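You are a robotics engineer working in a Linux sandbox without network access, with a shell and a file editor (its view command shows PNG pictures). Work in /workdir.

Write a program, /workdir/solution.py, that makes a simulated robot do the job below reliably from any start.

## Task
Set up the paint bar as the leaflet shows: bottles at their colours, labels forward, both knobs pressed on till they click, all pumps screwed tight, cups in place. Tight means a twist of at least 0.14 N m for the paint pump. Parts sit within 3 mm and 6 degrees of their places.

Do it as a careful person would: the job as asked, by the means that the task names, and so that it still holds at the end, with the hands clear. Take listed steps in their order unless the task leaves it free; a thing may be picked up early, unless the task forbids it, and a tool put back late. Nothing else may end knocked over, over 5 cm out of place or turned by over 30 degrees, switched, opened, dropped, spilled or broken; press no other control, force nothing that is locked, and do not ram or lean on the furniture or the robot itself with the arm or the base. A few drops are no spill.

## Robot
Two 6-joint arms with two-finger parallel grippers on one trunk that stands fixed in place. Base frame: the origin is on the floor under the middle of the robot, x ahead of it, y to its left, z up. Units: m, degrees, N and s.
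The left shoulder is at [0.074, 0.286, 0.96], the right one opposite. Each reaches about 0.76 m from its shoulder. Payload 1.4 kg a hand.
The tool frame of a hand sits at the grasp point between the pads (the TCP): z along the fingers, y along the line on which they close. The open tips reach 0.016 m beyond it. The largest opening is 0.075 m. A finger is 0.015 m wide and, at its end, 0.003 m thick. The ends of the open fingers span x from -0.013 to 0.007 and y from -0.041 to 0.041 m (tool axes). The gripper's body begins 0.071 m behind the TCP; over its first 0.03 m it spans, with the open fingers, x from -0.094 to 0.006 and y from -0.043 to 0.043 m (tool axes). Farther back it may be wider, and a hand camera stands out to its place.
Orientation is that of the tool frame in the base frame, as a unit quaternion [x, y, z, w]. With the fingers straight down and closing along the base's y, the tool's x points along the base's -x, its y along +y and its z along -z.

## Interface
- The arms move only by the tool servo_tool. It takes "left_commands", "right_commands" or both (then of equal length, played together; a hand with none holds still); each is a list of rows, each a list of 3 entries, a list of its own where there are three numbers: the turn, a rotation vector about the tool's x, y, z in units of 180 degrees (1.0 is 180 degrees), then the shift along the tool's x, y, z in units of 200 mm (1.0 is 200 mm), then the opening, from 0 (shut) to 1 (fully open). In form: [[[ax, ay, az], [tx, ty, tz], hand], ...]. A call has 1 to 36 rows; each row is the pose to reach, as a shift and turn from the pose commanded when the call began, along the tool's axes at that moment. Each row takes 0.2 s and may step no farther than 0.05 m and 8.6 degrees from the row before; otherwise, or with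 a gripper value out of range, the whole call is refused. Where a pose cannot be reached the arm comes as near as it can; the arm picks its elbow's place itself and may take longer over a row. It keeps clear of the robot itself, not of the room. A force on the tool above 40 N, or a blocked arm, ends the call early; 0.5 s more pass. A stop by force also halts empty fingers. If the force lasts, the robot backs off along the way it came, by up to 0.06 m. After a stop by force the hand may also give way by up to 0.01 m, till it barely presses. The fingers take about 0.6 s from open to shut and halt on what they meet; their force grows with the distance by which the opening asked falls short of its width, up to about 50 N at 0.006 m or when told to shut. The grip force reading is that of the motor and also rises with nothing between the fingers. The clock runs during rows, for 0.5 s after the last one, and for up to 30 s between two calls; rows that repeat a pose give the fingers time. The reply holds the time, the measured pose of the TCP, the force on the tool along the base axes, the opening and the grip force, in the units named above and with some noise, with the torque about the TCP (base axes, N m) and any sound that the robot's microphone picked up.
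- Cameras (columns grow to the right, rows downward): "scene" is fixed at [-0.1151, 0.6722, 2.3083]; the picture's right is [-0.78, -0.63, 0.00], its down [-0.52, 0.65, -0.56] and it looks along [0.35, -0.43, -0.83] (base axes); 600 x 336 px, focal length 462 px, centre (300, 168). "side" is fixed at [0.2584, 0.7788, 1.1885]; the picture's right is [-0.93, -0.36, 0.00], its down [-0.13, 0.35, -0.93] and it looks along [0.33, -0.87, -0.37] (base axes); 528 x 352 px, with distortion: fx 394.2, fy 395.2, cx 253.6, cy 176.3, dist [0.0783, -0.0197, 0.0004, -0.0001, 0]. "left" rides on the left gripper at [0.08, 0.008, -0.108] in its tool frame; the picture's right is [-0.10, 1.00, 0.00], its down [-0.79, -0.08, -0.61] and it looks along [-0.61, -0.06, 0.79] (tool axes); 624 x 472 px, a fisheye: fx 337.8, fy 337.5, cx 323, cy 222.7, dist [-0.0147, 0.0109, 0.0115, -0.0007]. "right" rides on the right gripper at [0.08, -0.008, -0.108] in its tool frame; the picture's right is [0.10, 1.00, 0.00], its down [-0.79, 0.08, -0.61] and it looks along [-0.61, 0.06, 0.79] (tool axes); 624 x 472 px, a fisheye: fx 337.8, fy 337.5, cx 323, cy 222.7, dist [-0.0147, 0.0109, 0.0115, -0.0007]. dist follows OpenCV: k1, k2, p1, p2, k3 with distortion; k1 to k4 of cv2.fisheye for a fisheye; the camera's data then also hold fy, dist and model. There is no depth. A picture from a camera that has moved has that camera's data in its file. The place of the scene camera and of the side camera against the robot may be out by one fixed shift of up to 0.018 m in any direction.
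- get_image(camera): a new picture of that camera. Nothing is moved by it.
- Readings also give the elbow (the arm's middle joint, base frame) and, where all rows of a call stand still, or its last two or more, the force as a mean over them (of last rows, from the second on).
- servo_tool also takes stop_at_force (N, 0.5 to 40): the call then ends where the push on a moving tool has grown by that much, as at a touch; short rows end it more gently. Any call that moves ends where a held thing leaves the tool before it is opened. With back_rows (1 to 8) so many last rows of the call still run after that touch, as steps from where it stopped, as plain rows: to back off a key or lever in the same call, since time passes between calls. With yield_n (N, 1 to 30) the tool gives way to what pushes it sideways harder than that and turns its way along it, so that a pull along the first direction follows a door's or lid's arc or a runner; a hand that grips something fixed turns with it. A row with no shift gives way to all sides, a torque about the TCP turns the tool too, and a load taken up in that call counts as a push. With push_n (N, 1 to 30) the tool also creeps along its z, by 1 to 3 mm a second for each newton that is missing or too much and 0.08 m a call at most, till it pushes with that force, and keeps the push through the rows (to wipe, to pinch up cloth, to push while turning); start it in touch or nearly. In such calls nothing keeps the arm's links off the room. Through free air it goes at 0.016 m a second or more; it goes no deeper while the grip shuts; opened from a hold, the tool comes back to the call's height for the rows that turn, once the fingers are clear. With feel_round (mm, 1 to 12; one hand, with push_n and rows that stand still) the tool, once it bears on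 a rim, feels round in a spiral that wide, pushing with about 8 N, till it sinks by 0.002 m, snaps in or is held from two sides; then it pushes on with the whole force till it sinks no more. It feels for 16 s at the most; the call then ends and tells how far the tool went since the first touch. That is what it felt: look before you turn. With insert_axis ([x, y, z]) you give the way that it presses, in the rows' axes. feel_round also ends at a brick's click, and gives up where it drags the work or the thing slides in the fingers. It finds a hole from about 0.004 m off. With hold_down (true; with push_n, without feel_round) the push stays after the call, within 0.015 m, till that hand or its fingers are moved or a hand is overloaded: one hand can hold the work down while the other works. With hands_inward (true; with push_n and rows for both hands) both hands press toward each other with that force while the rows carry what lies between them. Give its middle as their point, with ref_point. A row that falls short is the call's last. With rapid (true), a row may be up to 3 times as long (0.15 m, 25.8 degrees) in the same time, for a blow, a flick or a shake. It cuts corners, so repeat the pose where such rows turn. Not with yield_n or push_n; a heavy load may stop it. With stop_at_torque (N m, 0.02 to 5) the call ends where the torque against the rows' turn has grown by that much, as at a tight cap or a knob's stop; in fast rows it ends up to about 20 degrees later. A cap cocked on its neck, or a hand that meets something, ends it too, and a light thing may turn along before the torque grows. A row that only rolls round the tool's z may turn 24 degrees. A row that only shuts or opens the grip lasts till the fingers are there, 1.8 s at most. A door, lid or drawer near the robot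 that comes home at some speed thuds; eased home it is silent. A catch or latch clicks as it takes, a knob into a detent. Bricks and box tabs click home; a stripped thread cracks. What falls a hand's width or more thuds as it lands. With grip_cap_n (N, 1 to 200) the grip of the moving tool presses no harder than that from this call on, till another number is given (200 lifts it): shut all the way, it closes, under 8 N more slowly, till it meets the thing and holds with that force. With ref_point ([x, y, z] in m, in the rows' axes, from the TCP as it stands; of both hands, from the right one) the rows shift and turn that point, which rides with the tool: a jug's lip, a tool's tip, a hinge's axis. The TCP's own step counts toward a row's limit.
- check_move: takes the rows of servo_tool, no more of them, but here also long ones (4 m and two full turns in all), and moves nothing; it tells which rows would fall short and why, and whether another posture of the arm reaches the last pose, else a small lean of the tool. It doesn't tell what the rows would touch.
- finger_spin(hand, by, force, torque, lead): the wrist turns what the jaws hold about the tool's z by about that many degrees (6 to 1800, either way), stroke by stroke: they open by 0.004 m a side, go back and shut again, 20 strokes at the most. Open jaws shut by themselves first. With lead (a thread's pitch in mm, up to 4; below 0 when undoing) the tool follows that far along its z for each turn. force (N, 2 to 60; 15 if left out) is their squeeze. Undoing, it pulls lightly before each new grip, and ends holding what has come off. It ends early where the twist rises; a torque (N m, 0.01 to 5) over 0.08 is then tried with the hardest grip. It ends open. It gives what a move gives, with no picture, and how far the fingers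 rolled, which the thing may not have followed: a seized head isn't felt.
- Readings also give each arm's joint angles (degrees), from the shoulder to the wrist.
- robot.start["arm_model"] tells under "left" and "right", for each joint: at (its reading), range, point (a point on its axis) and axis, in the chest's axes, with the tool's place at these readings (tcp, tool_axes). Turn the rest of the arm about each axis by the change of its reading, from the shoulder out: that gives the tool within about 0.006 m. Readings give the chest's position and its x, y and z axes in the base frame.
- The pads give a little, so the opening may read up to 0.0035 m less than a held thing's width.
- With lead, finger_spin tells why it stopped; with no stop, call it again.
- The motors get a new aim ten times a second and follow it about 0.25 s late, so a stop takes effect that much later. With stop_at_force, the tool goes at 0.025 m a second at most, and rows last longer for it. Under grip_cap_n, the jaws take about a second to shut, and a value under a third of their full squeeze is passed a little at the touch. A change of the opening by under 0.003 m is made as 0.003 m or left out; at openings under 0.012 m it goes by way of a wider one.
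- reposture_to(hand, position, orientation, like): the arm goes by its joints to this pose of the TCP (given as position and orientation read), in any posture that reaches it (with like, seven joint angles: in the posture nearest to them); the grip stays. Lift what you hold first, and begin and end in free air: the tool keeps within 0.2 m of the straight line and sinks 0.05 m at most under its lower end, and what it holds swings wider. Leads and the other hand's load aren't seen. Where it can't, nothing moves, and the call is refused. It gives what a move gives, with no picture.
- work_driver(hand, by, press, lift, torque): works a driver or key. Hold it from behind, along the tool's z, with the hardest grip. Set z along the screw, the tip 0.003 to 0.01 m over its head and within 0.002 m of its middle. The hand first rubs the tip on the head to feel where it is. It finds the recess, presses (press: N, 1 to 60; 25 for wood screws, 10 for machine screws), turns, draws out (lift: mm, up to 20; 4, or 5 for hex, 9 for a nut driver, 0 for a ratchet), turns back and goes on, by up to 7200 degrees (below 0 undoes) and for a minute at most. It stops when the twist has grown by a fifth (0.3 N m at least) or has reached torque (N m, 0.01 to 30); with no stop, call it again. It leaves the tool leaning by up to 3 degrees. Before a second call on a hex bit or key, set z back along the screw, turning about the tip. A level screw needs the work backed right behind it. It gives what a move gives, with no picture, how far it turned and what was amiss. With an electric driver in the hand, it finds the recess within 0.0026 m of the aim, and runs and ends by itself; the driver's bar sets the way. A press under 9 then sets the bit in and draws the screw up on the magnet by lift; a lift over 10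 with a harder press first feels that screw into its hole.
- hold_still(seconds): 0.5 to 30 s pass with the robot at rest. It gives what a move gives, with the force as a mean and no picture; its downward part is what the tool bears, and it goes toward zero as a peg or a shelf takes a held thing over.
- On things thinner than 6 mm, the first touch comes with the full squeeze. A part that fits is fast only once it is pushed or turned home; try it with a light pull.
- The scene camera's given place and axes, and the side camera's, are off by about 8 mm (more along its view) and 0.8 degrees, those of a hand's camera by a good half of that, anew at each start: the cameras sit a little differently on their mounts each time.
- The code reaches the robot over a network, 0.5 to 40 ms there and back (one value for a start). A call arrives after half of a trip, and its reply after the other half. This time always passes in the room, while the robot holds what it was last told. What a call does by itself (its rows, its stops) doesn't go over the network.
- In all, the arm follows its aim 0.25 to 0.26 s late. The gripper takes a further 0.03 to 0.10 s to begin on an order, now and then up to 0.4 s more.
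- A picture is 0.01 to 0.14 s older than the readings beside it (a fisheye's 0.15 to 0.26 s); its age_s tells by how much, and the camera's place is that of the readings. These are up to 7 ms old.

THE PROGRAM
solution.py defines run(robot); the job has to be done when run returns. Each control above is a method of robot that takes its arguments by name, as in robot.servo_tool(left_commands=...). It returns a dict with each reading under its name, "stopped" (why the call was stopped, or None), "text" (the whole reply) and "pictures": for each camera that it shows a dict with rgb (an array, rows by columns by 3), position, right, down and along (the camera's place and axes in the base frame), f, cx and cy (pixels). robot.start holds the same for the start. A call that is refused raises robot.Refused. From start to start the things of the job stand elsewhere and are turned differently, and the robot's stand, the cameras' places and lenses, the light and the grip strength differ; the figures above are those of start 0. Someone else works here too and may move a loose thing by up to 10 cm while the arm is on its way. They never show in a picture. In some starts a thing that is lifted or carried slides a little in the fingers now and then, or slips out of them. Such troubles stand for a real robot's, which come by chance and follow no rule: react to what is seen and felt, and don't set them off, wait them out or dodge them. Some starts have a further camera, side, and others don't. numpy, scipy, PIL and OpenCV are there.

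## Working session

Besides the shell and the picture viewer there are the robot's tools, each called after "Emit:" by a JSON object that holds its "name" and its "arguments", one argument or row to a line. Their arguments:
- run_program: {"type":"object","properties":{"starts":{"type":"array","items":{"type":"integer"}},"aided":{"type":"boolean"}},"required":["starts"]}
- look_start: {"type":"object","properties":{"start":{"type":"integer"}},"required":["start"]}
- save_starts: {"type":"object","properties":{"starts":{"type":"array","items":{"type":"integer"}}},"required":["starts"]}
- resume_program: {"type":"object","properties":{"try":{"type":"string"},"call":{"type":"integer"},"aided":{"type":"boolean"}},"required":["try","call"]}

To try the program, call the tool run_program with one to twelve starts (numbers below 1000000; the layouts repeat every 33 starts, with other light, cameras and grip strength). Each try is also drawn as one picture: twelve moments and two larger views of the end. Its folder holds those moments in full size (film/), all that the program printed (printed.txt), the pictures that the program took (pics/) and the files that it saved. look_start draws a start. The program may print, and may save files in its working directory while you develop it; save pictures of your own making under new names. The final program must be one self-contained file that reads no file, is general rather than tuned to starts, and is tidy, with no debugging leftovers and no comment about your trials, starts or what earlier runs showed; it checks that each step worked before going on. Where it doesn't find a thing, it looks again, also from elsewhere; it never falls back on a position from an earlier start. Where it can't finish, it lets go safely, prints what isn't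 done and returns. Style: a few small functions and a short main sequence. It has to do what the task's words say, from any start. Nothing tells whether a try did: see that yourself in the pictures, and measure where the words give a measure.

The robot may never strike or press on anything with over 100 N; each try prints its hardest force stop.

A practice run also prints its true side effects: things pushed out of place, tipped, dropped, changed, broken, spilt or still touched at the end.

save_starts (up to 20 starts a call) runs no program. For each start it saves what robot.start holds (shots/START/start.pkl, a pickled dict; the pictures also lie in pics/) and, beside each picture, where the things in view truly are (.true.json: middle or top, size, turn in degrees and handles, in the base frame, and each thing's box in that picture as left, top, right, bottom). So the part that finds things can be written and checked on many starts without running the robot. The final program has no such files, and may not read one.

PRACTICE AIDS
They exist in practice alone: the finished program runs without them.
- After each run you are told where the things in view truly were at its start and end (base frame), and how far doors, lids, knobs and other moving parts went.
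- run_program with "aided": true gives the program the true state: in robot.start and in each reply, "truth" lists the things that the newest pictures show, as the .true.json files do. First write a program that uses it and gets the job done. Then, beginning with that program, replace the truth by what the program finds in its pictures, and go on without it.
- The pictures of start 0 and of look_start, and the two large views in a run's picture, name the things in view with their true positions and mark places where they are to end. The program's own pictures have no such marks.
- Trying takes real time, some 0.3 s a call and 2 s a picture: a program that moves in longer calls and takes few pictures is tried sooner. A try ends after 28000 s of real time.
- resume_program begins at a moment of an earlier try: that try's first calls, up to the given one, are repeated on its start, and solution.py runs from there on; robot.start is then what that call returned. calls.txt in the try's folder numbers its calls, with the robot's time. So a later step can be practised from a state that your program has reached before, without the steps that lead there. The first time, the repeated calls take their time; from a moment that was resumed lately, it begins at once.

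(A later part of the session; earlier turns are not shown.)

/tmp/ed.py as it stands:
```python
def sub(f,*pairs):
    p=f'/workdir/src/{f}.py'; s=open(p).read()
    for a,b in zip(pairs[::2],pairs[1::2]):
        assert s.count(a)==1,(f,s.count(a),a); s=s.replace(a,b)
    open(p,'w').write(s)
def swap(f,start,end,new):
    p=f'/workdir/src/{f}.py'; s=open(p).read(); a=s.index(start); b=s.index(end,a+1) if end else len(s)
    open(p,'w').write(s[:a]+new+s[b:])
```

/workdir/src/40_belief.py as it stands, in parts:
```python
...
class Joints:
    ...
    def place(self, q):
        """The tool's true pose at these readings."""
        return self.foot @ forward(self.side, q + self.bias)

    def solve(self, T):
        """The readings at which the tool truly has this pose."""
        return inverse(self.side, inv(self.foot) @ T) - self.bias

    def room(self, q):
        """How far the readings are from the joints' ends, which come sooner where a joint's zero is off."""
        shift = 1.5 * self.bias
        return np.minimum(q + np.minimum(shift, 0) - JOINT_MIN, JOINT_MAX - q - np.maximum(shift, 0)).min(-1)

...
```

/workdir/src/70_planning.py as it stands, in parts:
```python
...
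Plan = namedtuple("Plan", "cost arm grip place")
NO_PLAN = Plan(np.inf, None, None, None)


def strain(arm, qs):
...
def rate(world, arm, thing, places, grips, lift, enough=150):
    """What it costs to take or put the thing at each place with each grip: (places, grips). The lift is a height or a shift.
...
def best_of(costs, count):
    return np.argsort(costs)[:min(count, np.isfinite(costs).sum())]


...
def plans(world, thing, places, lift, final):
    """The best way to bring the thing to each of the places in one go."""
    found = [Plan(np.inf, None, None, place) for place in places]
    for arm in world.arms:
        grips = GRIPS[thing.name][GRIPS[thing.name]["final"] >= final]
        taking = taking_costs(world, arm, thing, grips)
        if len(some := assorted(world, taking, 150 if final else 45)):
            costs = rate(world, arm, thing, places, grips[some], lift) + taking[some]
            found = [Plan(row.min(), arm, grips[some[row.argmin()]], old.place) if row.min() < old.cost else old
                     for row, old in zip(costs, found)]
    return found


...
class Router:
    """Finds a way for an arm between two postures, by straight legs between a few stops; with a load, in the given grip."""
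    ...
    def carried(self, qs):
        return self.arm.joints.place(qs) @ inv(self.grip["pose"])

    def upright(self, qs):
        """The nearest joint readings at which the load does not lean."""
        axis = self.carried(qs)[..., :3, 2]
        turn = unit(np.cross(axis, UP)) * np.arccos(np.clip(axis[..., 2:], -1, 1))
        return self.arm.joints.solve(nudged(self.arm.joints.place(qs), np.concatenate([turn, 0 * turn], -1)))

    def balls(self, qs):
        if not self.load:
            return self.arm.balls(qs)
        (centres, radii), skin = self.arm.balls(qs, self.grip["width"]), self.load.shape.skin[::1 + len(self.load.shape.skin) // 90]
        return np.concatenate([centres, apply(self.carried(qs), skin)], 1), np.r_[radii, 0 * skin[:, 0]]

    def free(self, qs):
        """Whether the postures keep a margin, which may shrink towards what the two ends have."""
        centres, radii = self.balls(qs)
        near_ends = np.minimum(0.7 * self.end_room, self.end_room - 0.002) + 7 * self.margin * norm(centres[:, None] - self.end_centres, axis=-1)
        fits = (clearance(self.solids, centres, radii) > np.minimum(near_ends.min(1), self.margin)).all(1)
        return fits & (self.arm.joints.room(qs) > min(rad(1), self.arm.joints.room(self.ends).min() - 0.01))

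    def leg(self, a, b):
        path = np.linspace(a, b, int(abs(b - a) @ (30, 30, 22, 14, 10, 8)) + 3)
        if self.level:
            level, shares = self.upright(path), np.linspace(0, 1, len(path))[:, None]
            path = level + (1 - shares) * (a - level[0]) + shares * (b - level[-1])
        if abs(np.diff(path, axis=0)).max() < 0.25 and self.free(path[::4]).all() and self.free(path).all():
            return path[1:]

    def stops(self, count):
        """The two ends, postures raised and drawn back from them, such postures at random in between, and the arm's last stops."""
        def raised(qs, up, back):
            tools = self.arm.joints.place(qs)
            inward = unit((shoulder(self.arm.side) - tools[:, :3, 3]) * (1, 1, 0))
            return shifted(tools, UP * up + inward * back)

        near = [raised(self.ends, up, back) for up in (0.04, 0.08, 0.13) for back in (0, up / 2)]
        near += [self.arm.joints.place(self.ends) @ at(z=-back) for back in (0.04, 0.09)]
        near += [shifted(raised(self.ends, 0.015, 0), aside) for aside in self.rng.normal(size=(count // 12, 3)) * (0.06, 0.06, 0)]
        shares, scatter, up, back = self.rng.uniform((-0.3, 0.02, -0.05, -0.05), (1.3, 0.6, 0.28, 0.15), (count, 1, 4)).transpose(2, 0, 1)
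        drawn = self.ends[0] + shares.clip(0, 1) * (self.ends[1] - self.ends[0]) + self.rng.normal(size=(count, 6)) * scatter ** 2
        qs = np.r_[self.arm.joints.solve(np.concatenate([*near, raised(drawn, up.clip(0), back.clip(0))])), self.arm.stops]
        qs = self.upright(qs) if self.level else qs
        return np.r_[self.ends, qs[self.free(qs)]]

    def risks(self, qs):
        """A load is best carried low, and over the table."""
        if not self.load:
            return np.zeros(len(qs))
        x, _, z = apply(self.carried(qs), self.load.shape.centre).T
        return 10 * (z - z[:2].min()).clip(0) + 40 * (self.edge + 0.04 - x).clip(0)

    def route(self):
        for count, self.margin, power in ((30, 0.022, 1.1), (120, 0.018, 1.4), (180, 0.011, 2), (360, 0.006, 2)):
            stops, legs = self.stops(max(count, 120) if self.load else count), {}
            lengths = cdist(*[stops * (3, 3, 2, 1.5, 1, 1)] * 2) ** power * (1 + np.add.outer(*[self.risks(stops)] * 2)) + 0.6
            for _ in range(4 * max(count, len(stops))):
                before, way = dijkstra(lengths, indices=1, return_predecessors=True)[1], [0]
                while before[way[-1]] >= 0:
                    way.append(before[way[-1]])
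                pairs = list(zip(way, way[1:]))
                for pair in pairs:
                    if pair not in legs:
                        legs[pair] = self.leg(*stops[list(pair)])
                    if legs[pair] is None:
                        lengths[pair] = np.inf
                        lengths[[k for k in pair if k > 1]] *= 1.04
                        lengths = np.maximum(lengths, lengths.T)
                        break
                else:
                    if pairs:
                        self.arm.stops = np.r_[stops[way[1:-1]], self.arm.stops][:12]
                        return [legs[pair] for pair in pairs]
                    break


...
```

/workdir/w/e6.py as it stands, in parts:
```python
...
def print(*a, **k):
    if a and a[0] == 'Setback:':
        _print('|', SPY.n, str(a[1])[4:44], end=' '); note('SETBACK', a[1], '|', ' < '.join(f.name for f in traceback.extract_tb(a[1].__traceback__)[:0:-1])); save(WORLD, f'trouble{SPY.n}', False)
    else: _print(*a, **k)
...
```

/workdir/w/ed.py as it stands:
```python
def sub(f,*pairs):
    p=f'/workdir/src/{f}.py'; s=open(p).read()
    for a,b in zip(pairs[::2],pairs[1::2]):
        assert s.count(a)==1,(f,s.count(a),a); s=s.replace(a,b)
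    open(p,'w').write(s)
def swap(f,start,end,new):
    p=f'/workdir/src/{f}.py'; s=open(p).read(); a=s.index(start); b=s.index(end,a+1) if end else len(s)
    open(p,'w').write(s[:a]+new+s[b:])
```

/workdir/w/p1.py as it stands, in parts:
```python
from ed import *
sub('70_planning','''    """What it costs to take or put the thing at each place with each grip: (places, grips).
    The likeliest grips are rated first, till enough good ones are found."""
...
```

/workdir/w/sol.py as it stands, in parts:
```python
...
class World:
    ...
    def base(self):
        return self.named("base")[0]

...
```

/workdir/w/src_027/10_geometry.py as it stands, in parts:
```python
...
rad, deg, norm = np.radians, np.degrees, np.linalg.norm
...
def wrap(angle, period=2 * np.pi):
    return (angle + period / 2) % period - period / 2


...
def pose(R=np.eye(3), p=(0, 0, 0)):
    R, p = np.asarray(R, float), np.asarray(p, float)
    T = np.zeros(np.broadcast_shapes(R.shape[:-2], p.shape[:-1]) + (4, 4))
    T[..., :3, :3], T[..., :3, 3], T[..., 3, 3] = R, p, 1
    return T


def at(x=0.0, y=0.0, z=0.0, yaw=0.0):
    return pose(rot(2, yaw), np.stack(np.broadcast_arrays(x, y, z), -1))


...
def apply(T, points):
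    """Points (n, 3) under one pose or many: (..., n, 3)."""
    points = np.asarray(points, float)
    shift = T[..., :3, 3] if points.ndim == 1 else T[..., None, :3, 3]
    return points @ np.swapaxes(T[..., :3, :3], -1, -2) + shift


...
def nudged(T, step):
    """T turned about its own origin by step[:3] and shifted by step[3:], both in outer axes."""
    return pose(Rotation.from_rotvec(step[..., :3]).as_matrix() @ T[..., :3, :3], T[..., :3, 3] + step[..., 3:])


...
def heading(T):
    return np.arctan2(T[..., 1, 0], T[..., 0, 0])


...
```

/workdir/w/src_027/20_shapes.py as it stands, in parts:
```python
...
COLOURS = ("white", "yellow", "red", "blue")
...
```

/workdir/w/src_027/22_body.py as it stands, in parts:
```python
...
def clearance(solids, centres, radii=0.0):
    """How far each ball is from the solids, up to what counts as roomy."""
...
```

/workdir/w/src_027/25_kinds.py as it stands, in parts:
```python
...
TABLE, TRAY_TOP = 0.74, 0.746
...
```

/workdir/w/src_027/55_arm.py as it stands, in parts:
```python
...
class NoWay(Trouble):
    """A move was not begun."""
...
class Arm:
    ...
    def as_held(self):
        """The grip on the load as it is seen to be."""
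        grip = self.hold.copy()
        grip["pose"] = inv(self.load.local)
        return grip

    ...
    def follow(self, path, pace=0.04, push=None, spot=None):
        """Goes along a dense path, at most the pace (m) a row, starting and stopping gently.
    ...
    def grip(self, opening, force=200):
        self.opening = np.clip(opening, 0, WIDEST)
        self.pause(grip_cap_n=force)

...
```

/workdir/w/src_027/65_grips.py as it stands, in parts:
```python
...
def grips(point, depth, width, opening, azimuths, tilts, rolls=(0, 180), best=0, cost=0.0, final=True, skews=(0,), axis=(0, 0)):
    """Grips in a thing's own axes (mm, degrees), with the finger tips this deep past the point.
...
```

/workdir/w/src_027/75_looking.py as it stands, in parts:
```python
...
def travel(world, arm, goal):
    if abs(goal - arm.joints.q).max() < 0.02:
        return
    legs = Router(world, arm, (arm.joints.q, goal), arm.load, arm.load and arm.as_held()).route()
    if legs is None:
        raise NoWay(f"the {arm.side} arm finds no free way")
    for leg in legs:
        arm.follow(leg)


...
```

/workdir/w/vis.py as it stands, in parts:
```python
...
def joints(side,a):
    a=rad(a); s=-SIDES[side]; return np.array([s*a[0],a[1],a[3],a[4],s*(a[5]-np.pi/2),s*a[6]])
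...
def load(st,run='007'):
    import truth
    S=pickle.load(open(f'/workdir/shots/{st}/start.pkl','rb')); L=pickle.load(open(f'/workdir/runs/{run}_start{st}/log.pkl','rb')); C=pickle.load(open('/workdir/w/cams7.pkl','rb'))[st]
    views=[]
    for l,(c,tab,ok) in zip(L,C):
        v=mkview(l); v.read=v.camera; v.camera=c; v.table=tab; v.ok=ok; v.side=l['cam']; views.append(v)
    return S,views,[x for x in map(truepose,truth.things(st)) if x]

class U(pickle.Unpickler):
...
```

```bash
cd /workdir/w; cat ../src/10_geometry.py ../src/22_body.py; cat > t109.py <<'E'
from vis import *
import io,time,vis
np.set_printoptions(linewidth=220,suppress=True,precision=1)
def cases(names=None):
    for f in 'ab':
        for k,c in enumerate(pickle.load(open(f'/tmp/cases_{f}.pkl','rb'))):
            W,side,goal=U(io.BytesIO(c)).load(); arm=W.arms[side=='right']; n=arm.load.name; n='bottle' if n in COLOURS else n
            if not names or n in names: yield f+str(k),n,W,arm,goal
def stats(W,arm,qs):
    T=arm.joints.place(qs)@arm.load.local; return 1e3*(apply(T,arm.load.shape.skin)[...,2].min(1)-TABLE),1e3*(apply(T,arm.load.shape.centre)[:,0]-W.edge),T
if __name__=='__main__':
    for i,(k,n,W,arm,goal) in enumerate(cases(sys.argv[1].split(','))):
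        if i%int(sys.argv[2]): continue
        R=Router(W,arm,(arm.joints.q,goal),arm.load,arm.as_held()); legs=R.route(); qs=np.array([arm.joints.q]+[l[-1] for l in legs]); h,d,T=stats(W,arm,qs); print(k,n,arm.side,'margin',R.margin,'edge %.3f'%W.edge,'tilt %.0f'%deg(np.arccos(-arm.pose[2,2])))
        for q,a,b,t in zip(qs,h,d,T): print('   h %4.0f d %4.0f y %4.0f yaw %4.0f'%(a,b,1e3*(t[1,3]-W.base.pose[1,3]),deg(heading(t))),deg(q).round())
E
python t109.py cup 5; python t109.py rail 3
```

```text
# ---------------------------------------------------------------- poses

UP = np.array([0.0, 0.0, 1.0])
rad, deg, norm = np.radians, np.degrees, np.linalg.norm


def unit(v):
    return v / np.maximum(norm(v, axis=-1, keepdims=True), 1e-12)


def wrap(angle, period=2 * np.pi):
    return (angle + period / 2) % period - period / 2


def rot(axis, angle):
    """Rotation matrices about the x (0), y (1) or z (2) axis."""
    angle = np.asarray(angle, float)
    i, j = (axis + 1) % 3, (axis + 2) % 3
    R = np.zeros(angle.shape + (3, 3))
    R[..., axis, axis] = 1
    R[..., i, i] = R[..., j, j] = np.cos(angle)
    R[..., j, i] = np.sin(angle)
    R[..., i, j] = -np.sin(angle)
    return R


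def pose(R=np.eye(3), p=(0, 0, 0)):
    R, p = np.asarray(R, float), np.asarray(p, float)
    T = np.zeros(np.broadcast_shapes(R.shape[:-2], p.shape[:-1]) + (4, 4))
    T[..., :3, :3], T[..., :3, 3], T[..., 3, 3] = R, p, 1
    return T


def at(x=0.0, y=0.0, z=0.0, yaw=0.0):
    return pose(rot(2, yaw), np.stack(np.broadcast_arrays(x, y, z), -1))


def inv(T):
    R = np.swapaxes(T[..., :3, :3], -1, -2)
    return pose(R, -(R @ T[..., :3, 3:])[..., 0])


def apply(T, points):
    """Points (n, 3) under one pose or many: (..., n, 3)."""
    points = np.asarray(points, float)
    shift = T[..., :3, 3] if points.ndim == 1 else T[..., None, :3, 3]
    return points @ np.swapaxes(T[..., :3, :3], -1, -2) + shift


def shifted(T, by):
    return pose(T[..., :3, :3], T[..., :3, 3] + by)


def rotvec(R):
    return Rotation.from_matrix(R[..., :3, :3]).as_rotvec()


def nudged(T, step):
    """T turned about its own origin by step[:3] and shifted by step[3:], both in outer axes."""
    return pose(Rotation.from_rotvec(step[..., :3]).as_matrix() @ T[..., :3, :3], T[..., :3, 3] + step[..., 3:])


def gap(A, B):
    """The step that nudges A into B."""
    return np.concatenate([rotvec(B[..., :3, :3] @ np.swapaxes(A[..., :3, :3], -1, -2)), (B - A)[..., :3, 3]], -1)


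def between(A, B, shares):
    return nudged(A, np.outer(shares, gap(A, B)))


def heading(T):
    return np.arctan2(T[..., 1, 0], T[..., 0, 0])


def lean(T):
    return np.arccos(np.clip(T[..., 2, 2], -1, 1))


def grid(*axes):
    return [a.ravel() for a in np.meshgrid(*axes, indexing="ij")]


# ---------------------------------------------------------------- the arms' kinematics

SIDES = {"left": 1, "right": -1}
UPPER_ARM, FOREARM, ELBOW_BEND, WRIST = 0.264, 0.2522, rad(13.76), 0.0738
TCP_FROM_WRIST = np.array([0.044, 0.0, 0.1664])
JOINT_MIN = rad([-125, -60, 24, -88, -88, -118])
JOINT_MAX = rad([125, 118, 160, 88, 88, 118])


def shoulder(side):
    return np.array([0.06, 0.3 * SIDES[side], 0.96])


def chain(side, q):
    """The six joints' axes, a point on each, and the tool's pose."""
    q1, q2, q3, q4, q5, q6 = np.moveaxis(np.asarray(q, float), -1, 0)
    turret = rot(2, q1)
    wrist = turret @ rot(1, q2 + q3 + q4)
    tool = wrist @ rot(0, q5) @ rot(2, q6)
    p2 = shoulder(side) + 0.02 * turret[..., 0]
    p3 = p2 + UPPER_ARM * (turret @ rot(1, q2))[..., 2]
    p4 = p3 + FOREARM * (turret @ rot(1, q2 + q3 - ELBOW_BEND))[..., 2]
    p5 = p4 + WRIST * wrist[..., 2]
    across = turret[..., 1]
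    axes = np.stack([turret[..., 2], across, across, across, wrist[..., 0], tool[..., 2]], -2)
    points = np.stack([shoulder(side) + 0 * p2, p2, p3, p4, p5, p5], -2)
    return axes, points, pose(tool, p5 + tool @ TCP_FROM_WRIST)


def forward(side, q):
    return chain(side, q)[2]


def inverse(side, T):
    """Joint angles, elbow up; out of reach shows as an elbow below its range."""
    centre = T[..., :3, 3] - T[..., :3, :3] @ TCP_FROM_WRIST - shoulder(side)
    q1 = np.arctan2(centre[..., 1], centre[..., 0])
    M = rot(2, -q1) @ T[..., :3, :3]
    pitch = (np.arctan2(M[..., 0, 2], M[..., 2, 2]) + 0.3) % (2 * np.pi) - 0.3
    out = norm(centre[..., :2], axis=-1) - 0.02 - WRIST * np.sin(pitch)
    high = centre[..., 2] - WRIST * np.cos(pitch)
    cosine = (out ** 2 + high ** 2 - UPPER_ARM ** 2 - FOREARM ** 2) / (2 * UPPER_ARM * FOREARM)
    bend = np.where(cosine < 1, np.arccos(np.clip(cosine, -1, 1)), -np.sqrt(2 * abs(cosine - 1)))
    q2 = np.arctan2(out, high) - np.arctan2(FOREARM * np.sin(bend), UPPER_ARM + FOREARM * np.cos(bend))
    q3 = bend + ELBOW_BEND
    q5 = -np.arcsin(np.clip(M[..., 1, 2], -1, 1))
    return np.stack([q1, q2, q3, pitch - q2 - q3, q5, np.arctan2(M[..., 1, 0], M[..., 1, 1])], -1)


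def jacobian(side, q, point):
    """How a frame at this point of the hand is nudged by each joint: (6, 6)."""
    axes, points, _ = chain(side, q)
    return np.concatenate([axes, np.cross(axes, point - points)], 1).T


def weight_torques(side, q):
    """About what each joint has to hold of the arm's own weight."""
    axes, points, tool = chain(side, q)
    centres = np.r_[(points[1:5] + points[2:]) / 2, [apply(tool, (-0.04, 0, -0.1))]]
    moments = np.cross(centres[:, None] - points, -9.8 * UP) * np.array([1.4, 1.0, 0.45, 0.35, 0.75])[:, None, None]
    return np.tril((moments * axes).sum(-1), 1).sum(0)


def tool_pose(p, azimuth, tilt=0.0, roll=0.0):
    """Fingers down, then tilted to point towards the azimuth, then rolled."""
    return pose(rot(2, azimuth) @ rot(1, np.pi - np.asarray(tilt)) @ rot(2, roll), p)


# ---------------------------------------------------------------- the robot's own bulk, as balls

def string_of_balls(a, b, radius, count):
    return np.c_[np.linspace(a, b, count), np.full(count, radius)] / 1e3


FINGER_BALLS = np.concatenate([
    string_of_balls((6 - radius, radius, z), (back + radius, radius, z), radius, count)
    for z, back, radius, count in ((14, -5, 2, 2), (8, -12, 2.5, 3), (1, -19, 3, 4), (-8, -28, 4, 4),
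                                   (-19, -39, 6.5, 4), (-33, -54, 9.5, 4), (-52, -94, 13, 4))])
HAND_BALLS = np.concatenate(
    [string_of_balls((-12, y, -76), (-76, y, -76), 21, 3) for y in (-28, 0, 28)]
    + [string_of_balls((-44, 0, -112), (-44, 0, -166), 33, 3), string_of_balls((10, 0, -108), (60, 0, -122), 18, 3),
       string_of_balls((84, -8, -118), (84, 8, -118), 20, 2)])
OUTERMOST = [1, 24, 26, 49, -1, -2]


def hand_balls(width):
    """Centres in the tool frame, and radii."""
    finger = FINGER_BALLS + np.multiply.outer(width, (0, 0.5, 0, 0))[..., None, :]
    body = np.broadcast_to(HAND_BALLS, finger.shape[:-2] + HAND_BALLS.shape)
    return np.concatenate([finger, finger * (1, -1, 1, 1), body], -2)


def arm_balls(side, q, width):
    """Centres of the balls of the hand and the arm at these joint angles, and their radii."""
    axes, points, tool = chain(side, q)
    hand = hand_balls(width)
    elbow, wrist, centre = points[..., 2, :], points[..., 3, :], points[..., 4, :]
    links = [(centre - share * axes[..., 4, :], 0.034) for share in (0.035, 0.065)] + [((wrist + centre) / 2, 0.04)]
    links += [(wrist + share * (elbow - wrist), 0.045) for share in np.linspace(0, 1, 6)]
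    links += [(elbow + share * (points[..., 1, :] - elbow), 0.05) for share in (0.14, 0.28)]
    centres = np.concatenate([apply(tool, hand[..., :3]), np.stack([link[0] for link in links], -2)], -2)
    return centres, np.r_[hand_balls(0)[:, 3], [link[1] for link in links]]


class Balls:
    """An arm as something that is in the way or hides things."""

    def __init__(self, centres, radii):
        self.centres, self.radii = centres, radii
        low, high = (centres - radii[:, None]).min(0), (centres + radii[:, None]).max(0)
        self.centre, self.half = (low + high) / 2, (high - low) / 2

    def distance(self, points):
        return (cdist(points, self.centres) - self.radii).min(-1)

    def hides(self, eye, points):
        rays, centres = points - eye, self.centres - eye
        along = np.clip(rays @ centres.T / (rays ** 2).sum(1)[:, None], 0, 1)
        return (norm(along[..., None] * rays[:, None] - centres, axis=-1) < self.radii + 0.001).any(1)


TRUNK = Shape([Prism(None, 400, 960, 500, 905, -45)] + [rod(None, 150, 905, 1030, 60, 300 * way) for way in SIDES.values()])
TABLE_TOP = Shape([Prism(None, 1000, 2400, -60, 0, 500)])
ROOMY = 0.04


def clearance(solids, centres, radii=0.0):
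    """How far each ball is from the solids, up to what counts as roomy."""
    flat, reach = centres.reshape(-1, 3), np.broadcast_to(radii, centres.shape[:-1]).ravel()
    free = np.full(len(flat), ROOMY)
    for shape, T in solids:
        near = np.flatnonzero(abs(flat[:, 2] - apply(T, shape.centre)[2]) < abs(T[2, :3]) @ shape.half + reach + ROOMY)
        local = apply(inv(T), flat[near])
        close = (abs(local - shape.centre) - shape.half).max(1) < reach[near] + free[near]
        if close.any():
            near = near[close]
            free[near] = np.minimum(free[near], shape.distance(local[close]) - reach[near])
    return free.reshape(centres.shape[:-1])


def unhidden(eye, points, solids):
    """Which of the points the eye sees past the solids."""
    seen = np.ones(len(points), bool)
    for shape, T in solids:
        rays, centre = points[seen] - eye, apply(T, shape.centre) - eye
        if (norm(np.cross(unit(rays), centre), axis=1) < norm(shape.half)).any():
            seen[seen] = ~shape.hides(apply(inv(T), eye), apply(inv(T), points[seen]))
    return seen


a16 cup left margin 0.022 edge 0.308 tilt 46
   h   36 d  145 y  292 yaw   -9 [-25.  24. 125.  -1. -36. -47.]
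   h  111 d   46 y  203 yaw  -28 [-45.   3. 130.  18. -36. -48.]
   h  121 d   32 y   47 yaw  -60 [-57.  16. 113.  11. -25. -30.]
   h   46 d   65 y  -99 yaw  -60 [-63.  53.  71.  19. -28. -35.]
a38 cup left margin 0.018 edge 0.304 tilt 29
   h   36 d  149 y  302 yaw  -31 [ 19.  49.  83.  55.  25. -53.]
   h  165 d   48 y  266 yaw  -36 [ 18.  20.  99.  72.  23. -49.]
   h  132 d    0 y  220 yaw  147 [-43.   9. 121.  58. -27.  59.]
   h  103 d  -22 y  167 yaw  149 [-54.  20. 115.  58. -23.  46.]
   h   46 d   71 y  -33 yaw   90 [-65.  39.  99.  31. -30.  99.]
a60 cup left margin 0.022 edge 0.264 tilt 15
   h   36 d  132 y  391 yaw  -13 [ 32.  48.  79.  52. -13.  83.]
   h  132 d   80 y  223 yaw  -35 [ 11.  12. 112.  57. -13.  84.]
   h  119 d   64 y   90 yaw  -84 [-16.  -6. 134.  47. -12. 107.]
   h   46 d  108 y   33 yaw  -90 [-24.  15. 131.  29. -12. 105.]
a81 cup left margin 0.022 edge 0.312 tilt 45
   h   36 d   81 y  299 yaw   -3 [ 11.  21. 127.  23.  46.  82.]
   h   83 d   48 y  164 yaw   73 [-40.   0. 142.  -1. -28. -34.]
   h   46 d   59 y   99 yaw   90 [-50.  23. 120.  15. -41. -64.]
b16 cup left margin 0.018 edge 0.312 tilt 30
   h   36 d   75 y  397 yaw   -1 [ 56.  45.  92.  45.  28. -83.]
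   h  168 d   -5 y  235 yaw  -41 [ 44.  19. 102.  77.  22. -51.]
   h  118 d  -37 y   56 yaw  140 [-41.  22. 110.  71. -20.  35.]
   h   46 d   59 y  -99 yaw   90 [-55.  43.  94.  51. -30.  72.]
b34 cup left margin 0.022 edge 0.312 tilt 46
   h   36 d  143 y  316 yaw   -9 [ 10.  25. 121.  11.  42.  62.]
   h   79 d   58 y  255 yaw    4 [ -3.  -4. 147.  -2.  29.  33.]
   h   94 d   36 y   72 yaw   44 [-53.   9. 128.   5. -31. -38.]
   h   46 d   61 y  -33 yaw   60 [-61.  40.  92.  26. -41. -64.]
b55 cup left margin 0.022 edge 0.308 tilt 29
   h   36 d   97 y  375 yaw    2 [ 19.  41. 100.  50.  28. -57.]
   h  210 d   50 y  298 yaw  141 [-39.  -5. 118.  58. -27. 105.]
   h  184 d   46 y  208 yaw  138 [-52.  10. 108.  59. -27.  92.]
   h   98 d   14 y  159 yaw  139 [-62.  24. 111.  48. -26.  81.]
   h   46 d   63 y   33 yaw  120 [-64.  45.  89.  40. -27.  99.]
b77 cup left margin 0.022 edge 0.308 tilt 45
   h   36 d   84 y  318 yaw   -7 [ 12.  15. 136.   8.  42.  61.]
   h   64 d   44 y  129 yaw   53 [-46.  10. 136.   2. -32. -41.]
   h   46 d   66 y   99 yaw   60 [-48.  22. 124.   7. -36. -50.]
a15 rail left margin 0.022 edge 0.308 tilt 45
   h   36 d  197 y  225 yaw   -0 [-9. 49. 82. 40. 45. 76.]
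   h   54 d  100 y  208 yaw   15 [-16.  23. 124.   5.  37.  48.]
   h   78 d   61 y  184 yaw   56 [-33.   7. 142. -15.   1.  -1.]
   h   73 d   45 y  122 yaw   88 [-52.  18. 126.   3. -33. -42.]
   h   42 d   47 y   55 yaw   93 [-59.  34. 108.  12. -38. -54.]
   h   36 d   66 y    0 yaw   90 [-60.  44.  92.  17. -37. -52.]
a57 rail left margin 0.022 edge 0.264 tilt 30
   h   36 d  169 y -225 yaw  174 [-42.  49.  79.  27. -15. -35.]
   h  162 d   19 y -166 yaw  134 [-51.   4. 115.  30.  -0.  -6.]
   h   51 d   95 y  -42 yaw   90 [-20.  15. 128.  24.  30.  65.]
   h   36 d  108 y    0 yaw   90 [-12.  19. 128.  26.  31.  74.]
b15 rail left margin 0.022 edge 0.312 tilt 30
   h   36 d  194 y  220 yaw    0 [ 8. 39. 97. 13.  3.  6.]
   h  252 d   85 y  171 yaw  -14 [ 4.  2. 96. 52.  8. 15.]
   h  193 d    8 y   46 yaw  -87 [-17.  -8. 117.  58.  27.  67.]
   h  166 d    3 y   32 yaw  -90 [-20.  -7. 123.  52.  27.  67.]
   h   36 d   60 y    0 yaw  -90 [-22.  20. 125.  21.  27.  64.]
b57 rail left margin 0.022 edge 0.308 tilt 15
   h   36 d  160 y  239 yaw  163 [-23.  34. 101.  30.  -1.  -7.]
   h   36 d  193 y  271 yaw -180 [-18.  40.  92.  34.  -4. -19.]
```

```bash
cd /workdir/w; cat > /tmp/p.py <<'E'
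from ed import *
sub('70_planning','''        x, _, z = apply(self.carried(qs), self.load.shape.centre).T
        return 10 * (z - z[:2].min()).clip(0) + 40 * (self.edge + 0.04 - x).clip(0)
''','''        x, _, z = np.moveaxis(apply(self.carried(qs), self.load.shape.centre), -1, 0)
        lowest = apply(self.carried(self.ends), self.load.shape.centre)[:, 2].min() - 0.01
        return 10 * (z - lowest).clip(0) + 40 * (self.edge + 0.04 - x).clip(0) + 3 * (self.edge + 0.16 - x).clip(0)

    def ease(self, legs):
        """Bends the legs, bit by bit, to lessen the risks."""
        path = np.concatenate([self.ends[:1], *legs])
        shares = np.linspace(0, 1, len(path))

        def costs(paths):
            steps = np.diff(paths, axis=-2)
            pinched = (rad(8) - self.arm.joints.room(paths)).clip(0)
            return (self.risks(paths) + 8 * pinched).mean(-1) + 0.01 * len(path) * ((steps * TRAVEL) ** 2).sum((-1, -2))

        for _ in range(70):
            first, last = np.sort(self.rng.uniform(-0.25, 1.25, 2)).clip(0, 1)
            bump = np.sin(np.pi * ((shares - first) / (last - first + 1e-9)).clip(0, 1))[:, None] ** 2
            steps = self.rng.normal(size=(12, 1, 6)) * (0, 0, 0.6, 0.04, 0.03, 0.04) * (last - first) * self.rng.random((12, 1, 1))
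            trials = self.arm.joints.solve(np.array([nudged(self.carried(path), bump * step) for step in steps]) @ self.grip["pose"])
            gains = costs(trials) - costs(path)
            for trial in trials[best_of(np.where(gains < 0, gains, np.inf), 3)]:
                if self.passable(trial[bump[:, 0] > 1e-6]):
                    path = trial
                    break
        return np.split(path[1:], np.cumsum([len(leg) for leg in legs[:-1]], dtype=int))
''','''        if abs(np.diff(path, axis=0)).max() < 0.25 and self.free(path[::4]).all() and self.free(path).all():
            return path[1:]
''','''        return path[1:] if self.passable(path) else None
''','''    def leg(self, a, b):
''','''    def passable(self, path):
        return len(path) > 1 and abs(np.diff(path, axis=0)).max() < 0.25 and self.free(path[::4]).all() and self.free(path).all()

    def leg(self, a, b):
''','stops * (3, 3, 2, 1.5, 1, 1)]','stops * TRAVEL]','''NO_PLAN = Plan(np.inf, None, None, None)
''','''NO_PLAN = Plan(np.inf, None, None, None)
TRAVEL = np.array([3, 3, 2, 1.5, 1, 1])  # How much a turn of each joint counts.
''')
sub('75_looking','''    legs = Router(world, arm, (arm.joints.q, goal), arm.load, arm.load and arm.as_held()).route()
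    if legs is None:
        raise NoWay(f"the {arm.side} arm finds no free way")
    for leg in legs:
        arm.follow(leg)
''','''    router = Router(world, arm, (arm.joints.q, goal), arm.load, arm.load and arm.as_held())
    if not (legs := router.route()):
        raise NoWay(f"the {arm.side} arm finds no free way")
    for leg in router.ease(legs) if router.level and router.margin > 0.015 else legs:
        arm.follow(leg, 0.025 if router.level else 0.04)
''')
E
python /tmp/p.py; cat > t110.py <<'E'
from t109 import *
ROWS={}
for i,(k,n,W,arm,goal) in enumerate(cases(sys.argv[1].split(','))):
    if i%int(sys.argv[2]): continue
    t=time.process_time(); R=Router(W,arm,(arm.joints.q,goal),arm.load,arm.as_held()); legs=R.route(); t1=time.process_time()
    if not legs or not R.level: print(k,n,'none' if not legs else 'notlevel'); continue
    new=R.ease(legs) if R.margin>0.015 else legs; t2=time.process_time(); row=[]
    for L in (legs,new):
        qs=np.concatenate(L); h,d,T=stats(W,arm,qs); row+=[h.mean(),h.max(),d.mean(),d.min(),norm(np.diff(qs,axis=0)*TRAVEL,axis=1).sum()]
    ROWS.setdefault(n,[]).append(row+[len(legs),1e3*R.margin,t1-t,t2-t1])
for n,a in ROWS.items():
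    a=np.array(a); print(n,len(a),'hmean hmax dmean dmin len'); print('  old',a[:,:5].mean(0),' new',a[:,5:10].mean(0),' legs margin t_route t_ease',a[:,10:].mean(0)); print('  hmax',np.sort(a[:,6]).round().astype(int).tolist(),'dmin',np.sort(a[:,8]).round().astype(int).tolist())
E
timeout 570 python t110.py cup,rail,bottle,plate 2
```

```text
bottle 22 hmean hmax dmean dmin len
  old [ 64.8  93.4 222.6 106.2   4.9]  new [ 48.2  71.3 231.7 111.3   4.5]  legs margin t_route t_ease [ 3.4 21.3  0.8  0.7]
  hmax [45, 45, 46, 46, 46, 47, 48, 49, 50, 58, 61, 62, 70, 72, 79, 84, 88, 88, 91, 93, 115, 186] dmin [38, 45, 52, 67, 84, 87, 110, 118, 118, 119, 120, 121, 121, 122, 122, 123, 124, 125, 129, 129, 167, 208]
plate 8 hmean hmax dmean dmin len
  old [164.5 223.9 171.3 124.    3.4]  new [120.3 179.4 175.8 123.9   3.5]  legs margin t_route t_ease [ 2.4 22.   0.4  0.7]
  hmax [173, 175, 175, 175, 176, 183, 188, 191] dmin [117, 118, 118, 120, 122, 124, 124, 147]
cup 20 hmean hmax dmean dmin len
  old [111.8 174.9  63.   17.3   7.3]  new [ 85.1 140.1  79.4  31.7   6.8]  legs margin t_route t_ease [ 3.4 21.6  1.6  1.1]
  hmax [53, 63, 74, 86, 91, 108, 120, 123, 126, 136, 148, 152, 158, 175, 178, 183, 197, 199, 206, 228] dmin [-43, -22, -8, 30, 31, 31, 32, 35, 36, 38, 38, 39, 39, 42, 42, 46, 51, 53, 56, 70]
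rail 4 hmean hmax dmean dmin len
  old [114.8 164.6 111.   63.9   5.5]  new [101.5 155.3 126.7  79.6   5.3]  legs margin t_route t_ease [ 3.  22.   1.4  0.9]
  hmax [36, 160, 201, 224] dmin [34, 37, 84, 163]
```

```bash
cd /workdir/w; cat > t111.py <<'E'
from t109 import *
for i,(k,n,W,arm,goal) in enumerate(cases(['cup'])):
    if k not in sys.argv[1:]: continue
    R=Router(W,arm,(arm.joints.q,goal),arm.load,arm.as_held()); legs=R.route()
    for _ in range(3): legs=R.ease(legs)
    qs=np.concatenate(legs); qs=qs[::len(qs)//9]; h,d,T=stats(W,arm,qs); print(k,'tilt %.0f'%deg(np.arccos(-arm.pose[2,2])),len(legs))
    c,r=R.balls(qs); names=[t.name for t in W.things if t is not arm.load]+['arm','trunk','table']
    cl=np.array([clearance([s],c,r) for s in R.solids])
    for j,(q,a,b,t) in enumerate(zip(qs,h,d,T)):
        s,ball=np.unravel_index(cl[:,j].argmin(),cl[:,j].shape); print('   h %4.0f d %4.0f y %4.0f yaw %4.0f'%(a,b,1e3*(t[1,3]-W.base.pose[1,3]),deg(heading(t))),deg(q).round(),'room %.0f'%deg(arm.joints.room(q)),names[s],ball,'%.0f'%(1e3*cl[s,j,ball]))
E
python t111.py a38 a60 b16 b55
```

```text
a38 tilt 29 4
   h   40 d  146 y  302 yaw  -31 [ 19.  49.  83.  56.  25. -53.] room 22 left tray 86 34
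   h   39 d  104 y  253 yaw  -53 [ 10.  48.  86.  60.  20. -40.] room 17 left tray 86 33
   h   26 d   61 y  220 yaw  -81 [ -1.  50.  87.  63.  13. -24.] room 15 left tray 81 20
   h   48 d   40 y  236 yaw -106 [-6. 47. 86. 69.  4. -6.] room 9 cup 85 37
   h   93 d   23 y  269 yaw -151 [-16.  34.  97.  69. -13.  24.] room 9 knob 52 24
   h  115 d   34 y  264 yaw  179 [-25.  25. 105.  64. -22.  45.] room 14 knob 58 20
   h  103 d   59 y  223 yaw  150 [-35.  22. 111.  52. -28.  64.] room 26 plate 24 26
   h   54 d   42 y  158 yaw  146 [-47.  32. 109.  48. -26.  56.] room 30 rail 83 25
   h   54 d   60 y   89 yaw  123 [-55.  34. 106.  42. -29.  72.] room 36 rail 84 20
   h   49 d   68 y   -5 yaw   98 [-63.  37. 101.  34. -31.  92.] room 26 rail 85 15
a60 tilt 15 3
   h   36 d  132 y  387 yaw  -14 [ 32.  48.  80.  52. -13.  83.] room 33 left tray 86 31
   h   34 d  145 y  359 yaw  -25 [ 28.  43.  88.  46. -13.  91.] room 25 left tray 86 29
   h   50 d  135 y  328 yaw  -33 [ 25.  35.  98.  43. -13.  95.] room 20 cup 86 36
   h   67 d  104 y  295 yaw  -38 [ 22.  25. 111.  41. -13.  97.] room 18 cup 85 30
   h   78 d   65 y  249 yaw  -37 [ 16.  15. 122.  42. -13.  91.] room 24 plate 24 25
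   h   71 d   73 y  195 yaw  -47 [  6.  13. 127.  40. -13.  90.] room 25 plate 24 24
   h   60 d   84 y  155 yaw  -58 [ -2.  12. 130.  36. -13.  94.] room 22 plate 21 27
   h   62 d   92 y  105 yaw  -69 [-12.  12. 131.  36. -13.  95.] room 20 plate 17 23
   h   62 d   90 y   67 yaw  -79 [-19.  11. 132.  35. -13.  97.] room 18 pump 56 24
   h   48 d  102 y   46 yaw  -87 [-22.  14. 132.  30. -12. 102.] room 13 rail 83 14
b16 tilt 30 3
   h   39 d   75 y  393 yaw   -2 [ 56.  45.  92.  46.  28. -82.] room 36 left tray 85 33
   h   53 d  100 y  309 yaw  -23 [ 44.  44.  89.  54.  27. -72.] room 32 cup 86 19
   h   78 d   94 y  225 yaw  -41 [ 33.  39.  93.  61.  26. -64.] room 26 base 0 40
   h  117 d   40 y  165 yaw  -69 [ 24.  32.  94.  74.  20. -43.] room 13 plate 29 39
   h  117 d  -23 y  140 yaw -111 [ 11.  30.  99.  79.   7. -17.] room 8 knob 49 20
   h  111 d  -41 y  116 yaw -144 [ -5.  30. 101.  78.  -1.  -1.] room 9 pump 55 21
   h  106 d  -34 y   89 yaw -179 [-21.  30. 102.  76. -10.  14.] room 11 pump 58 20
   h   85 d  -15 y   46 yaw  149 [-37.  33. 102.  69. -17.  29.] room 17 pump 68 21
   h   65 d   36 y   -0 yaw  117 [-45.  36. 101.  58. -26.  54.] room 28 plate 21 29
   h   49 d   57 y  -77 yaw   95 [-53.  41.  96.  52. -29.  69.] room 35 blue 0 15
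b55 tilt 29 4
   h   36 d   96 y  372 yaw    0 [ 19.  41. 100.  51.  28. -56.] room 34 left tray 85 30
   h   29 d   66 y  348 yaw  -30 [ 10.  47.  91.  62.  21. -34.] room 22 left tray 86 23
   h   29 d   43 y  344 yaw  -64 [  0.  51.  85.  70.  10. -11.] room 14 left tray 89 23
   h   29 d   43 y  373 yaw -113 [-11.  49.  88.  68.  -9.  23.] room 17 left tray 85 23
   h   49 d   90 y  370 yaw -156 [-20.  41.  96.  57. -22.  56.] room 27 cup 49 40
   h   64 d   91 y  341 yaw -176 [-27.  34. 105.  50. -25.  69.] room 34 knob 68 32
   h   69 d   79 y  279 yaw  165 [-38.  29. 111.  44. -26.  78.] room 40 plate 58 24
   h   71 d   52 y  190 yaw  148 [-53.  30. 109.  45. -26.  80.] room 38 plate 13 33
   h   64 d   54 y  105 yaw  133 [-61.  37.  99.  44. -27.  88.] room 30 white 99 25
```

```bash
cd /workdir/w; cat > /tmp/p.py <<'E'
from ed import *
sub('70_planning','''            costs = rate(world, arm, thing, places, grips[some], lift) + taking[some]
''','''            costs = rate(world, arm, thing, places, grips[some], lift) + taking[some]
            if final:  # A long roll of the wrist makes for a high and roundabout way.
                rolls = arm.joints.solve(np.r_[[thing.pose], places][:, None] @ grips["pose"][some])[..., 5]
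                costs += (abs(rolls[1:] - rolls[0]) - rad(80)).clip(0, 1.2)
''')
E
python /tmp/p.py; grep -n "ease\|passable" ../src/*.py | cut -c1-160
(timeout 570 python t107.py pump10 $(tail -12 /tmp/l.txt | head -6) > /tmp/a.txt 2>&1 & timeout 570 python t107.py pump10 $(tail -6 /tmp/l.txt) > /tmp/b.txt 2>&1; wait); cat /tmp/a.txt /tmp/b.txt
```

```text
../src/70_planning.py:197:    def passable(self, path):
../src/70_planning.py:205:        return path[1:] if self.passable(path) else None
../src/70_planning.py:231:    def ease(self, legs):
../src/70_planning.py:248:                if self.passable(trial[bump[:, 0] > 1e-6]):
../src/75_looking.py:20:    for leg in router.ease(legs) if router.level and router.margin > 0.015 else legs:
rail 6 low0 lowN mean max | xN xmean xmin | t legs
 mean [ 39.9  36.4 133.8 203.1  65.  113.4  39.7   9.5   3.2]
 max  [ 41.  37. 142. 210.  70. 127.  50.  11.   4.]
 maxes [199, 199, 199, 203, 209, 210]
cup 24 low0 lowN mean max | xN xmean xmin | t legs
 mean [ 36.8  45.3  64.5 102.5  63.8  82.8  41.5   7.4   3.1]
 max  [ 40.  47. 117. 223.  73. 164.  56.  11.   5.]
 maxes [51, 52, 55, 56, 57, 59, 61, 65, 66, 69, 78, 80, 87, 89, 92, 99, 104, 125, 126, 128, 203, 214, 220, 223]
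rail 6 low0 lowN mean max | xN xmean xmin | t legs
 mean [ 40.4  35.8 109.9 175.9  64.1 107.   38.3   9.4   3.5]
 max  [ 42.  37. 141. 214.  69. 128.  43.  10.   4.]
 maxes [84, 151, 199, 203, 203, 214]
cup 24 low0 lowN mean max | xN xmean xmin | t legs
 mean [37.  45.1 58.8 87.1 64.6 81.9 46.5  7.2  3.1]
 max  [ 40.  47. 148. 219.  70. 163.  57.  10.   4.]
 maxes [52, 53, 53, 56, 58, 59, 65, 66, 68, 69, 71, 71, 72, 75, 78, 79, 81, 83, 91, 95, 121, 154, 200, 219]
```

```bash
cd /workdir/w; cat > /tmp/p.py <<'E'
from ed import *
sub('70_planning','''        qs = self.upright(qs) if self.level else qs
        return''','''        qs = np.r_[self.upright(qs), self.low_stops(4 * count)] if self.level else qs
        return''','''    def risks(self, qs):
''','''    def low_stops(self, count):
        """Postures that hold the load just over the higher end, near the straight way and turned part of the way."""
        first, last = self.carried(self.ends)
        along, turned, up = self.rng.random((3, count))
        middle = self.carried(self.ends.mean(0))
        turn = wrap(heading(middle) - heading(first)) + wrap(heading(last) - heading(middle))
        spots = first[:2, 3] + np.outer(along, (last - first)[:2, 3]) + self.rng.normal(size=(count, 2)) * 0.05
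        poses = at(*spots.T, max(first[2, 3], last[2, 3]) + 0.05 * up, heading(first) + turn * turned)
        qs = self.arm.joints.solve(poses @ self.grip["pose"])
        return qs[self.arm.joints.room(qs) > rad(4)]

    def risks(self, qs):
''')
E
python /tmp/p.py; (timeout 570 python t110.py rail,plate,cup 1 > /tmp/a.txt 2>&1 & timeout 570 python t110.py bottle 1 > /tmp/b.txt 2>&1; wait); cat /tmp/a.txt /tmp/b.txt
```

```text
plate 10 hmean hmax dmean dmin len
  old [141.7 194.2 175.7 124.1   2.9]  new [108.9 175.2 187.7 120.9   3.4]  legs margin t_route t_ease [ 2.2 22.   1.1  0.7]
  hmax [172, 173, 174, 174, 174, 175, 175, 177, 179, 179] dmin [112, 117, 118, 118, 120, 122, 124, 124, 124, 129]
rail 12 hmean hmax dmean dmin len
  old [ 94.5 134.5 105.2  53.8   6.1]  new [ 83.8 122.2 114.6  62.    5.9]  legs margin t_route t_ease [ 4.2 21.1  3.1  1.1]
  hmax [36, 51, 66, 66, 71, 72, 86, 138, 206, 207, 207, 259] dmin [28, 29, 34, 34, 39, 41, 43, 48, 50, 74, 161, 164]
cup 40 hmean hmax dmean dmin len
  old [65.2 94.5 61.5 25.4  6.8]  new [55.  82.1 72.  41.5  6.8]  legs margin t_route t_ease [ 3.9 21.4  4.5  1. ]
  hmax [50, 52, 57, 57, 57, 65, 65, 66, 67, 67, 68, 70, 70, 71, 71, 72, 73, 74, 76, 76, 77, 78, 79, 80, 81, 82, 84, 85, 85, 86, 86, 87, 89, 89, 90, 94, 94, 119, 192, 203] dmin [5, 5, 27, 31, 31, 32, 34, 34, 35, 35, 35, 37, 37, 37, 38, 38, 39, 39, 39, 40, 40, 42, 42, 43, 44, 45, 45, 47, 48, 48, 49, 51, 51, 53, 56, 56, 58, 61, 66, 68]
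bottle 45 hmean hmax dmean dmin len
  old [ 57.6  81.4 220.1 113.7   4.6]  new [ 47.5  67.7 223.5 119.5   4.3]  legs margin t_route t_ease [ 3.6 20.2  6.4  0.7]
  hmax [36, 45, 46, 46, 47, 47, 47, 48, 48, 48, 48, 48, 48, 49, 49, 49, 49, 50, 50, 50, 51, 51, 51, 51, 52, 52, 60, 60, 64, 65, 65, 65, 68, 73, 74, 74, 75, 79, 86, 111, 123, 125, 170, 171, 183] dmin [-1, 26, 31, 33, 66, 87, 88, 91, 117, 118, 118, 118, 118, 118, 118, 118, 119, 119, 119, 120, 120, 121, 122, 122, 122, 122, 124, 124, 124, 124, 124, 124, 125, 125, 125, 129, 129, 129, 129, 159, 167, 167, 208, 212, 259]
```

```bash
cd /workdir/w; cat > /tmp/p.py <<'E'
from ed import *
sub('70_planning','''        qs = np.r_[self.upright(qs), self.low_stops(4 * count)] if self.level else qs
        return np.r_[self.ends, qs[self.free(qs)]]''','''        qs = self.upright(qs) if self.level else qs
        return np.concatenate([self.ends, qs[self.free(qs)], *[self.low_stops(600)[:40]] * bool(self.level)])''','''        return qs[self.arm.joints.room(qs) > rad(4)]
''','''        return qs[self.free(qs)]
''')
sub('70_planning','''        return np.concatenate([self.ends, qs[self.free(qs)], *[self.low_stops(600)[:40]] * bool(self.level)])''','''        stops = np.r_[self.ends, qs[self.free(qs)]]
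        return np.r_[stops, self.low_stops(600)[:40]] if self.level else stops''')
E
python /tmp/p.py; sed -i "s/print('  hmax'/print('  margins',np.sort(a[:,11]).astype(int).tolist()[:8],'t',np.sort(a[:,12]).round().tolist()[-6:]); print('  hmax'/" t110.py; (timeout 570 python t110.py rail,plate,cup 1 > /tmp/a.txt 2>&1 & timeout 570 python t110.py bottle 1 > /tmp/b.txt 2>&1; wait); cat /tmp/a.txt /tmp/b.txt
```

```text
plate 10 hmean hmax dmean dmin len
  old [148.  200.1 169.6 121.    3.1]  new [109.5 173.9 187.1 124.8   3.5]  legs margin t_route t_ease [ 2.2 22.   0.4  0.7]
  margins [22, 22, 22, 22, 22, 22, 22, 22] t [0.0, 0.0, 0.0, 0.0, 0.0, 1.0]
  hmax [170, 172, 172, 173, 173, 174, 174, 176, 177, 177] dmin [111, 117, 118, 120, 122, 124, 124, 124, 129, 158]
rail 12 hmean hmax dmean dmin len
  old [ 91.1 127.4 110.1  54.5   6. ]  new [ 77.9 110.7 115.9  61.5   5.9]  legs margin t_route t_ease [ 4.2 20.7  3.4  1.1]
  margins [18, 18, 18, 18, 22, 22, 22, 22] t [3.0, 3.0, 5.0, 6.0, 6.0, 6.0]
  hmax [36, 60, 61, 64, 68, 76, 78, 82, 196, 199, 203, 205] dmin [24, 30, 32, 40, 42, 42, 43, 44, 52, 74, 153, 163]
cup 40 hmean hmax dmean dmin len
  old [ 78.  120.   65.5  25.7   7. ]  new [60.9 96.5 76.7 40.   6.8]  legs margin t_route t_ease [ 3.6 21.4  2.1  1. ]
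  margins [11, 11, 18, 22, 22, 22, 22, 22] t [3.0, 3.0, 3.0, 5.0, 7.0, 8.0]
  hmax [50, 56, 68, 68, 68, 69, 69, 69, 70, 72, 73, 73, 73, 76, 77, 77, 77, 79, 80, 81, 81, 82, 84, 86, 88, 89, 91, 94, 96, 100, 105, 105, 110, 112, 117, 164, 200, 202, 210, 223] dmin [-65, 19, 24, 28, 29, 29, 30, 31, 31, 33, 35, 36, 36, 36, 36, 37, 37, 38, 39, 40, 42, 43, 43, 43, 44, 47, 48, 50, 50, 50, 51, 52, 53, 54, 56, 56, 58, 62, 66, 71]
bottle 45 hmean hmax dmean dmin len
  old [ 66.3  96.  220.2 113.8   4.6]  new [ 53.4  79.1 225.3 117.3   4.3]  legs margin t_route t_ease [ 3.7 20.3  1.9  0.7]
  margins [11, 11, 11, 11, 11, 11, 18, 18] t [5.0, 5.0, 6.0, 6.0, 7.0, 7.0]
  hmax [35, 42, 44, 46, 46, 47, 47, 47, 47, 47, 47, 47, 48, 48, 49, 49, 49, 50, 51, 53, 53, 53, 57, 59, 62, 67, 68, 69, 69, 73, 74, 79, 87, 88, 104, 106, 120, 122, 123, 164, 164, 180, 190, 192, 192] dmin [-56, 34, 38, 50, 57, 59, 86, 88, 90, 93, 117, 117, 118, 118, 118, 118, 118, 118, 118, 119, 119, 120, 120, 121, 122, 122, 122, 122, 123, 124, 124, 124, 124, 125, 125, 129, 129, 129, 159, 166, 167, 167, 208, 212, 259]
```

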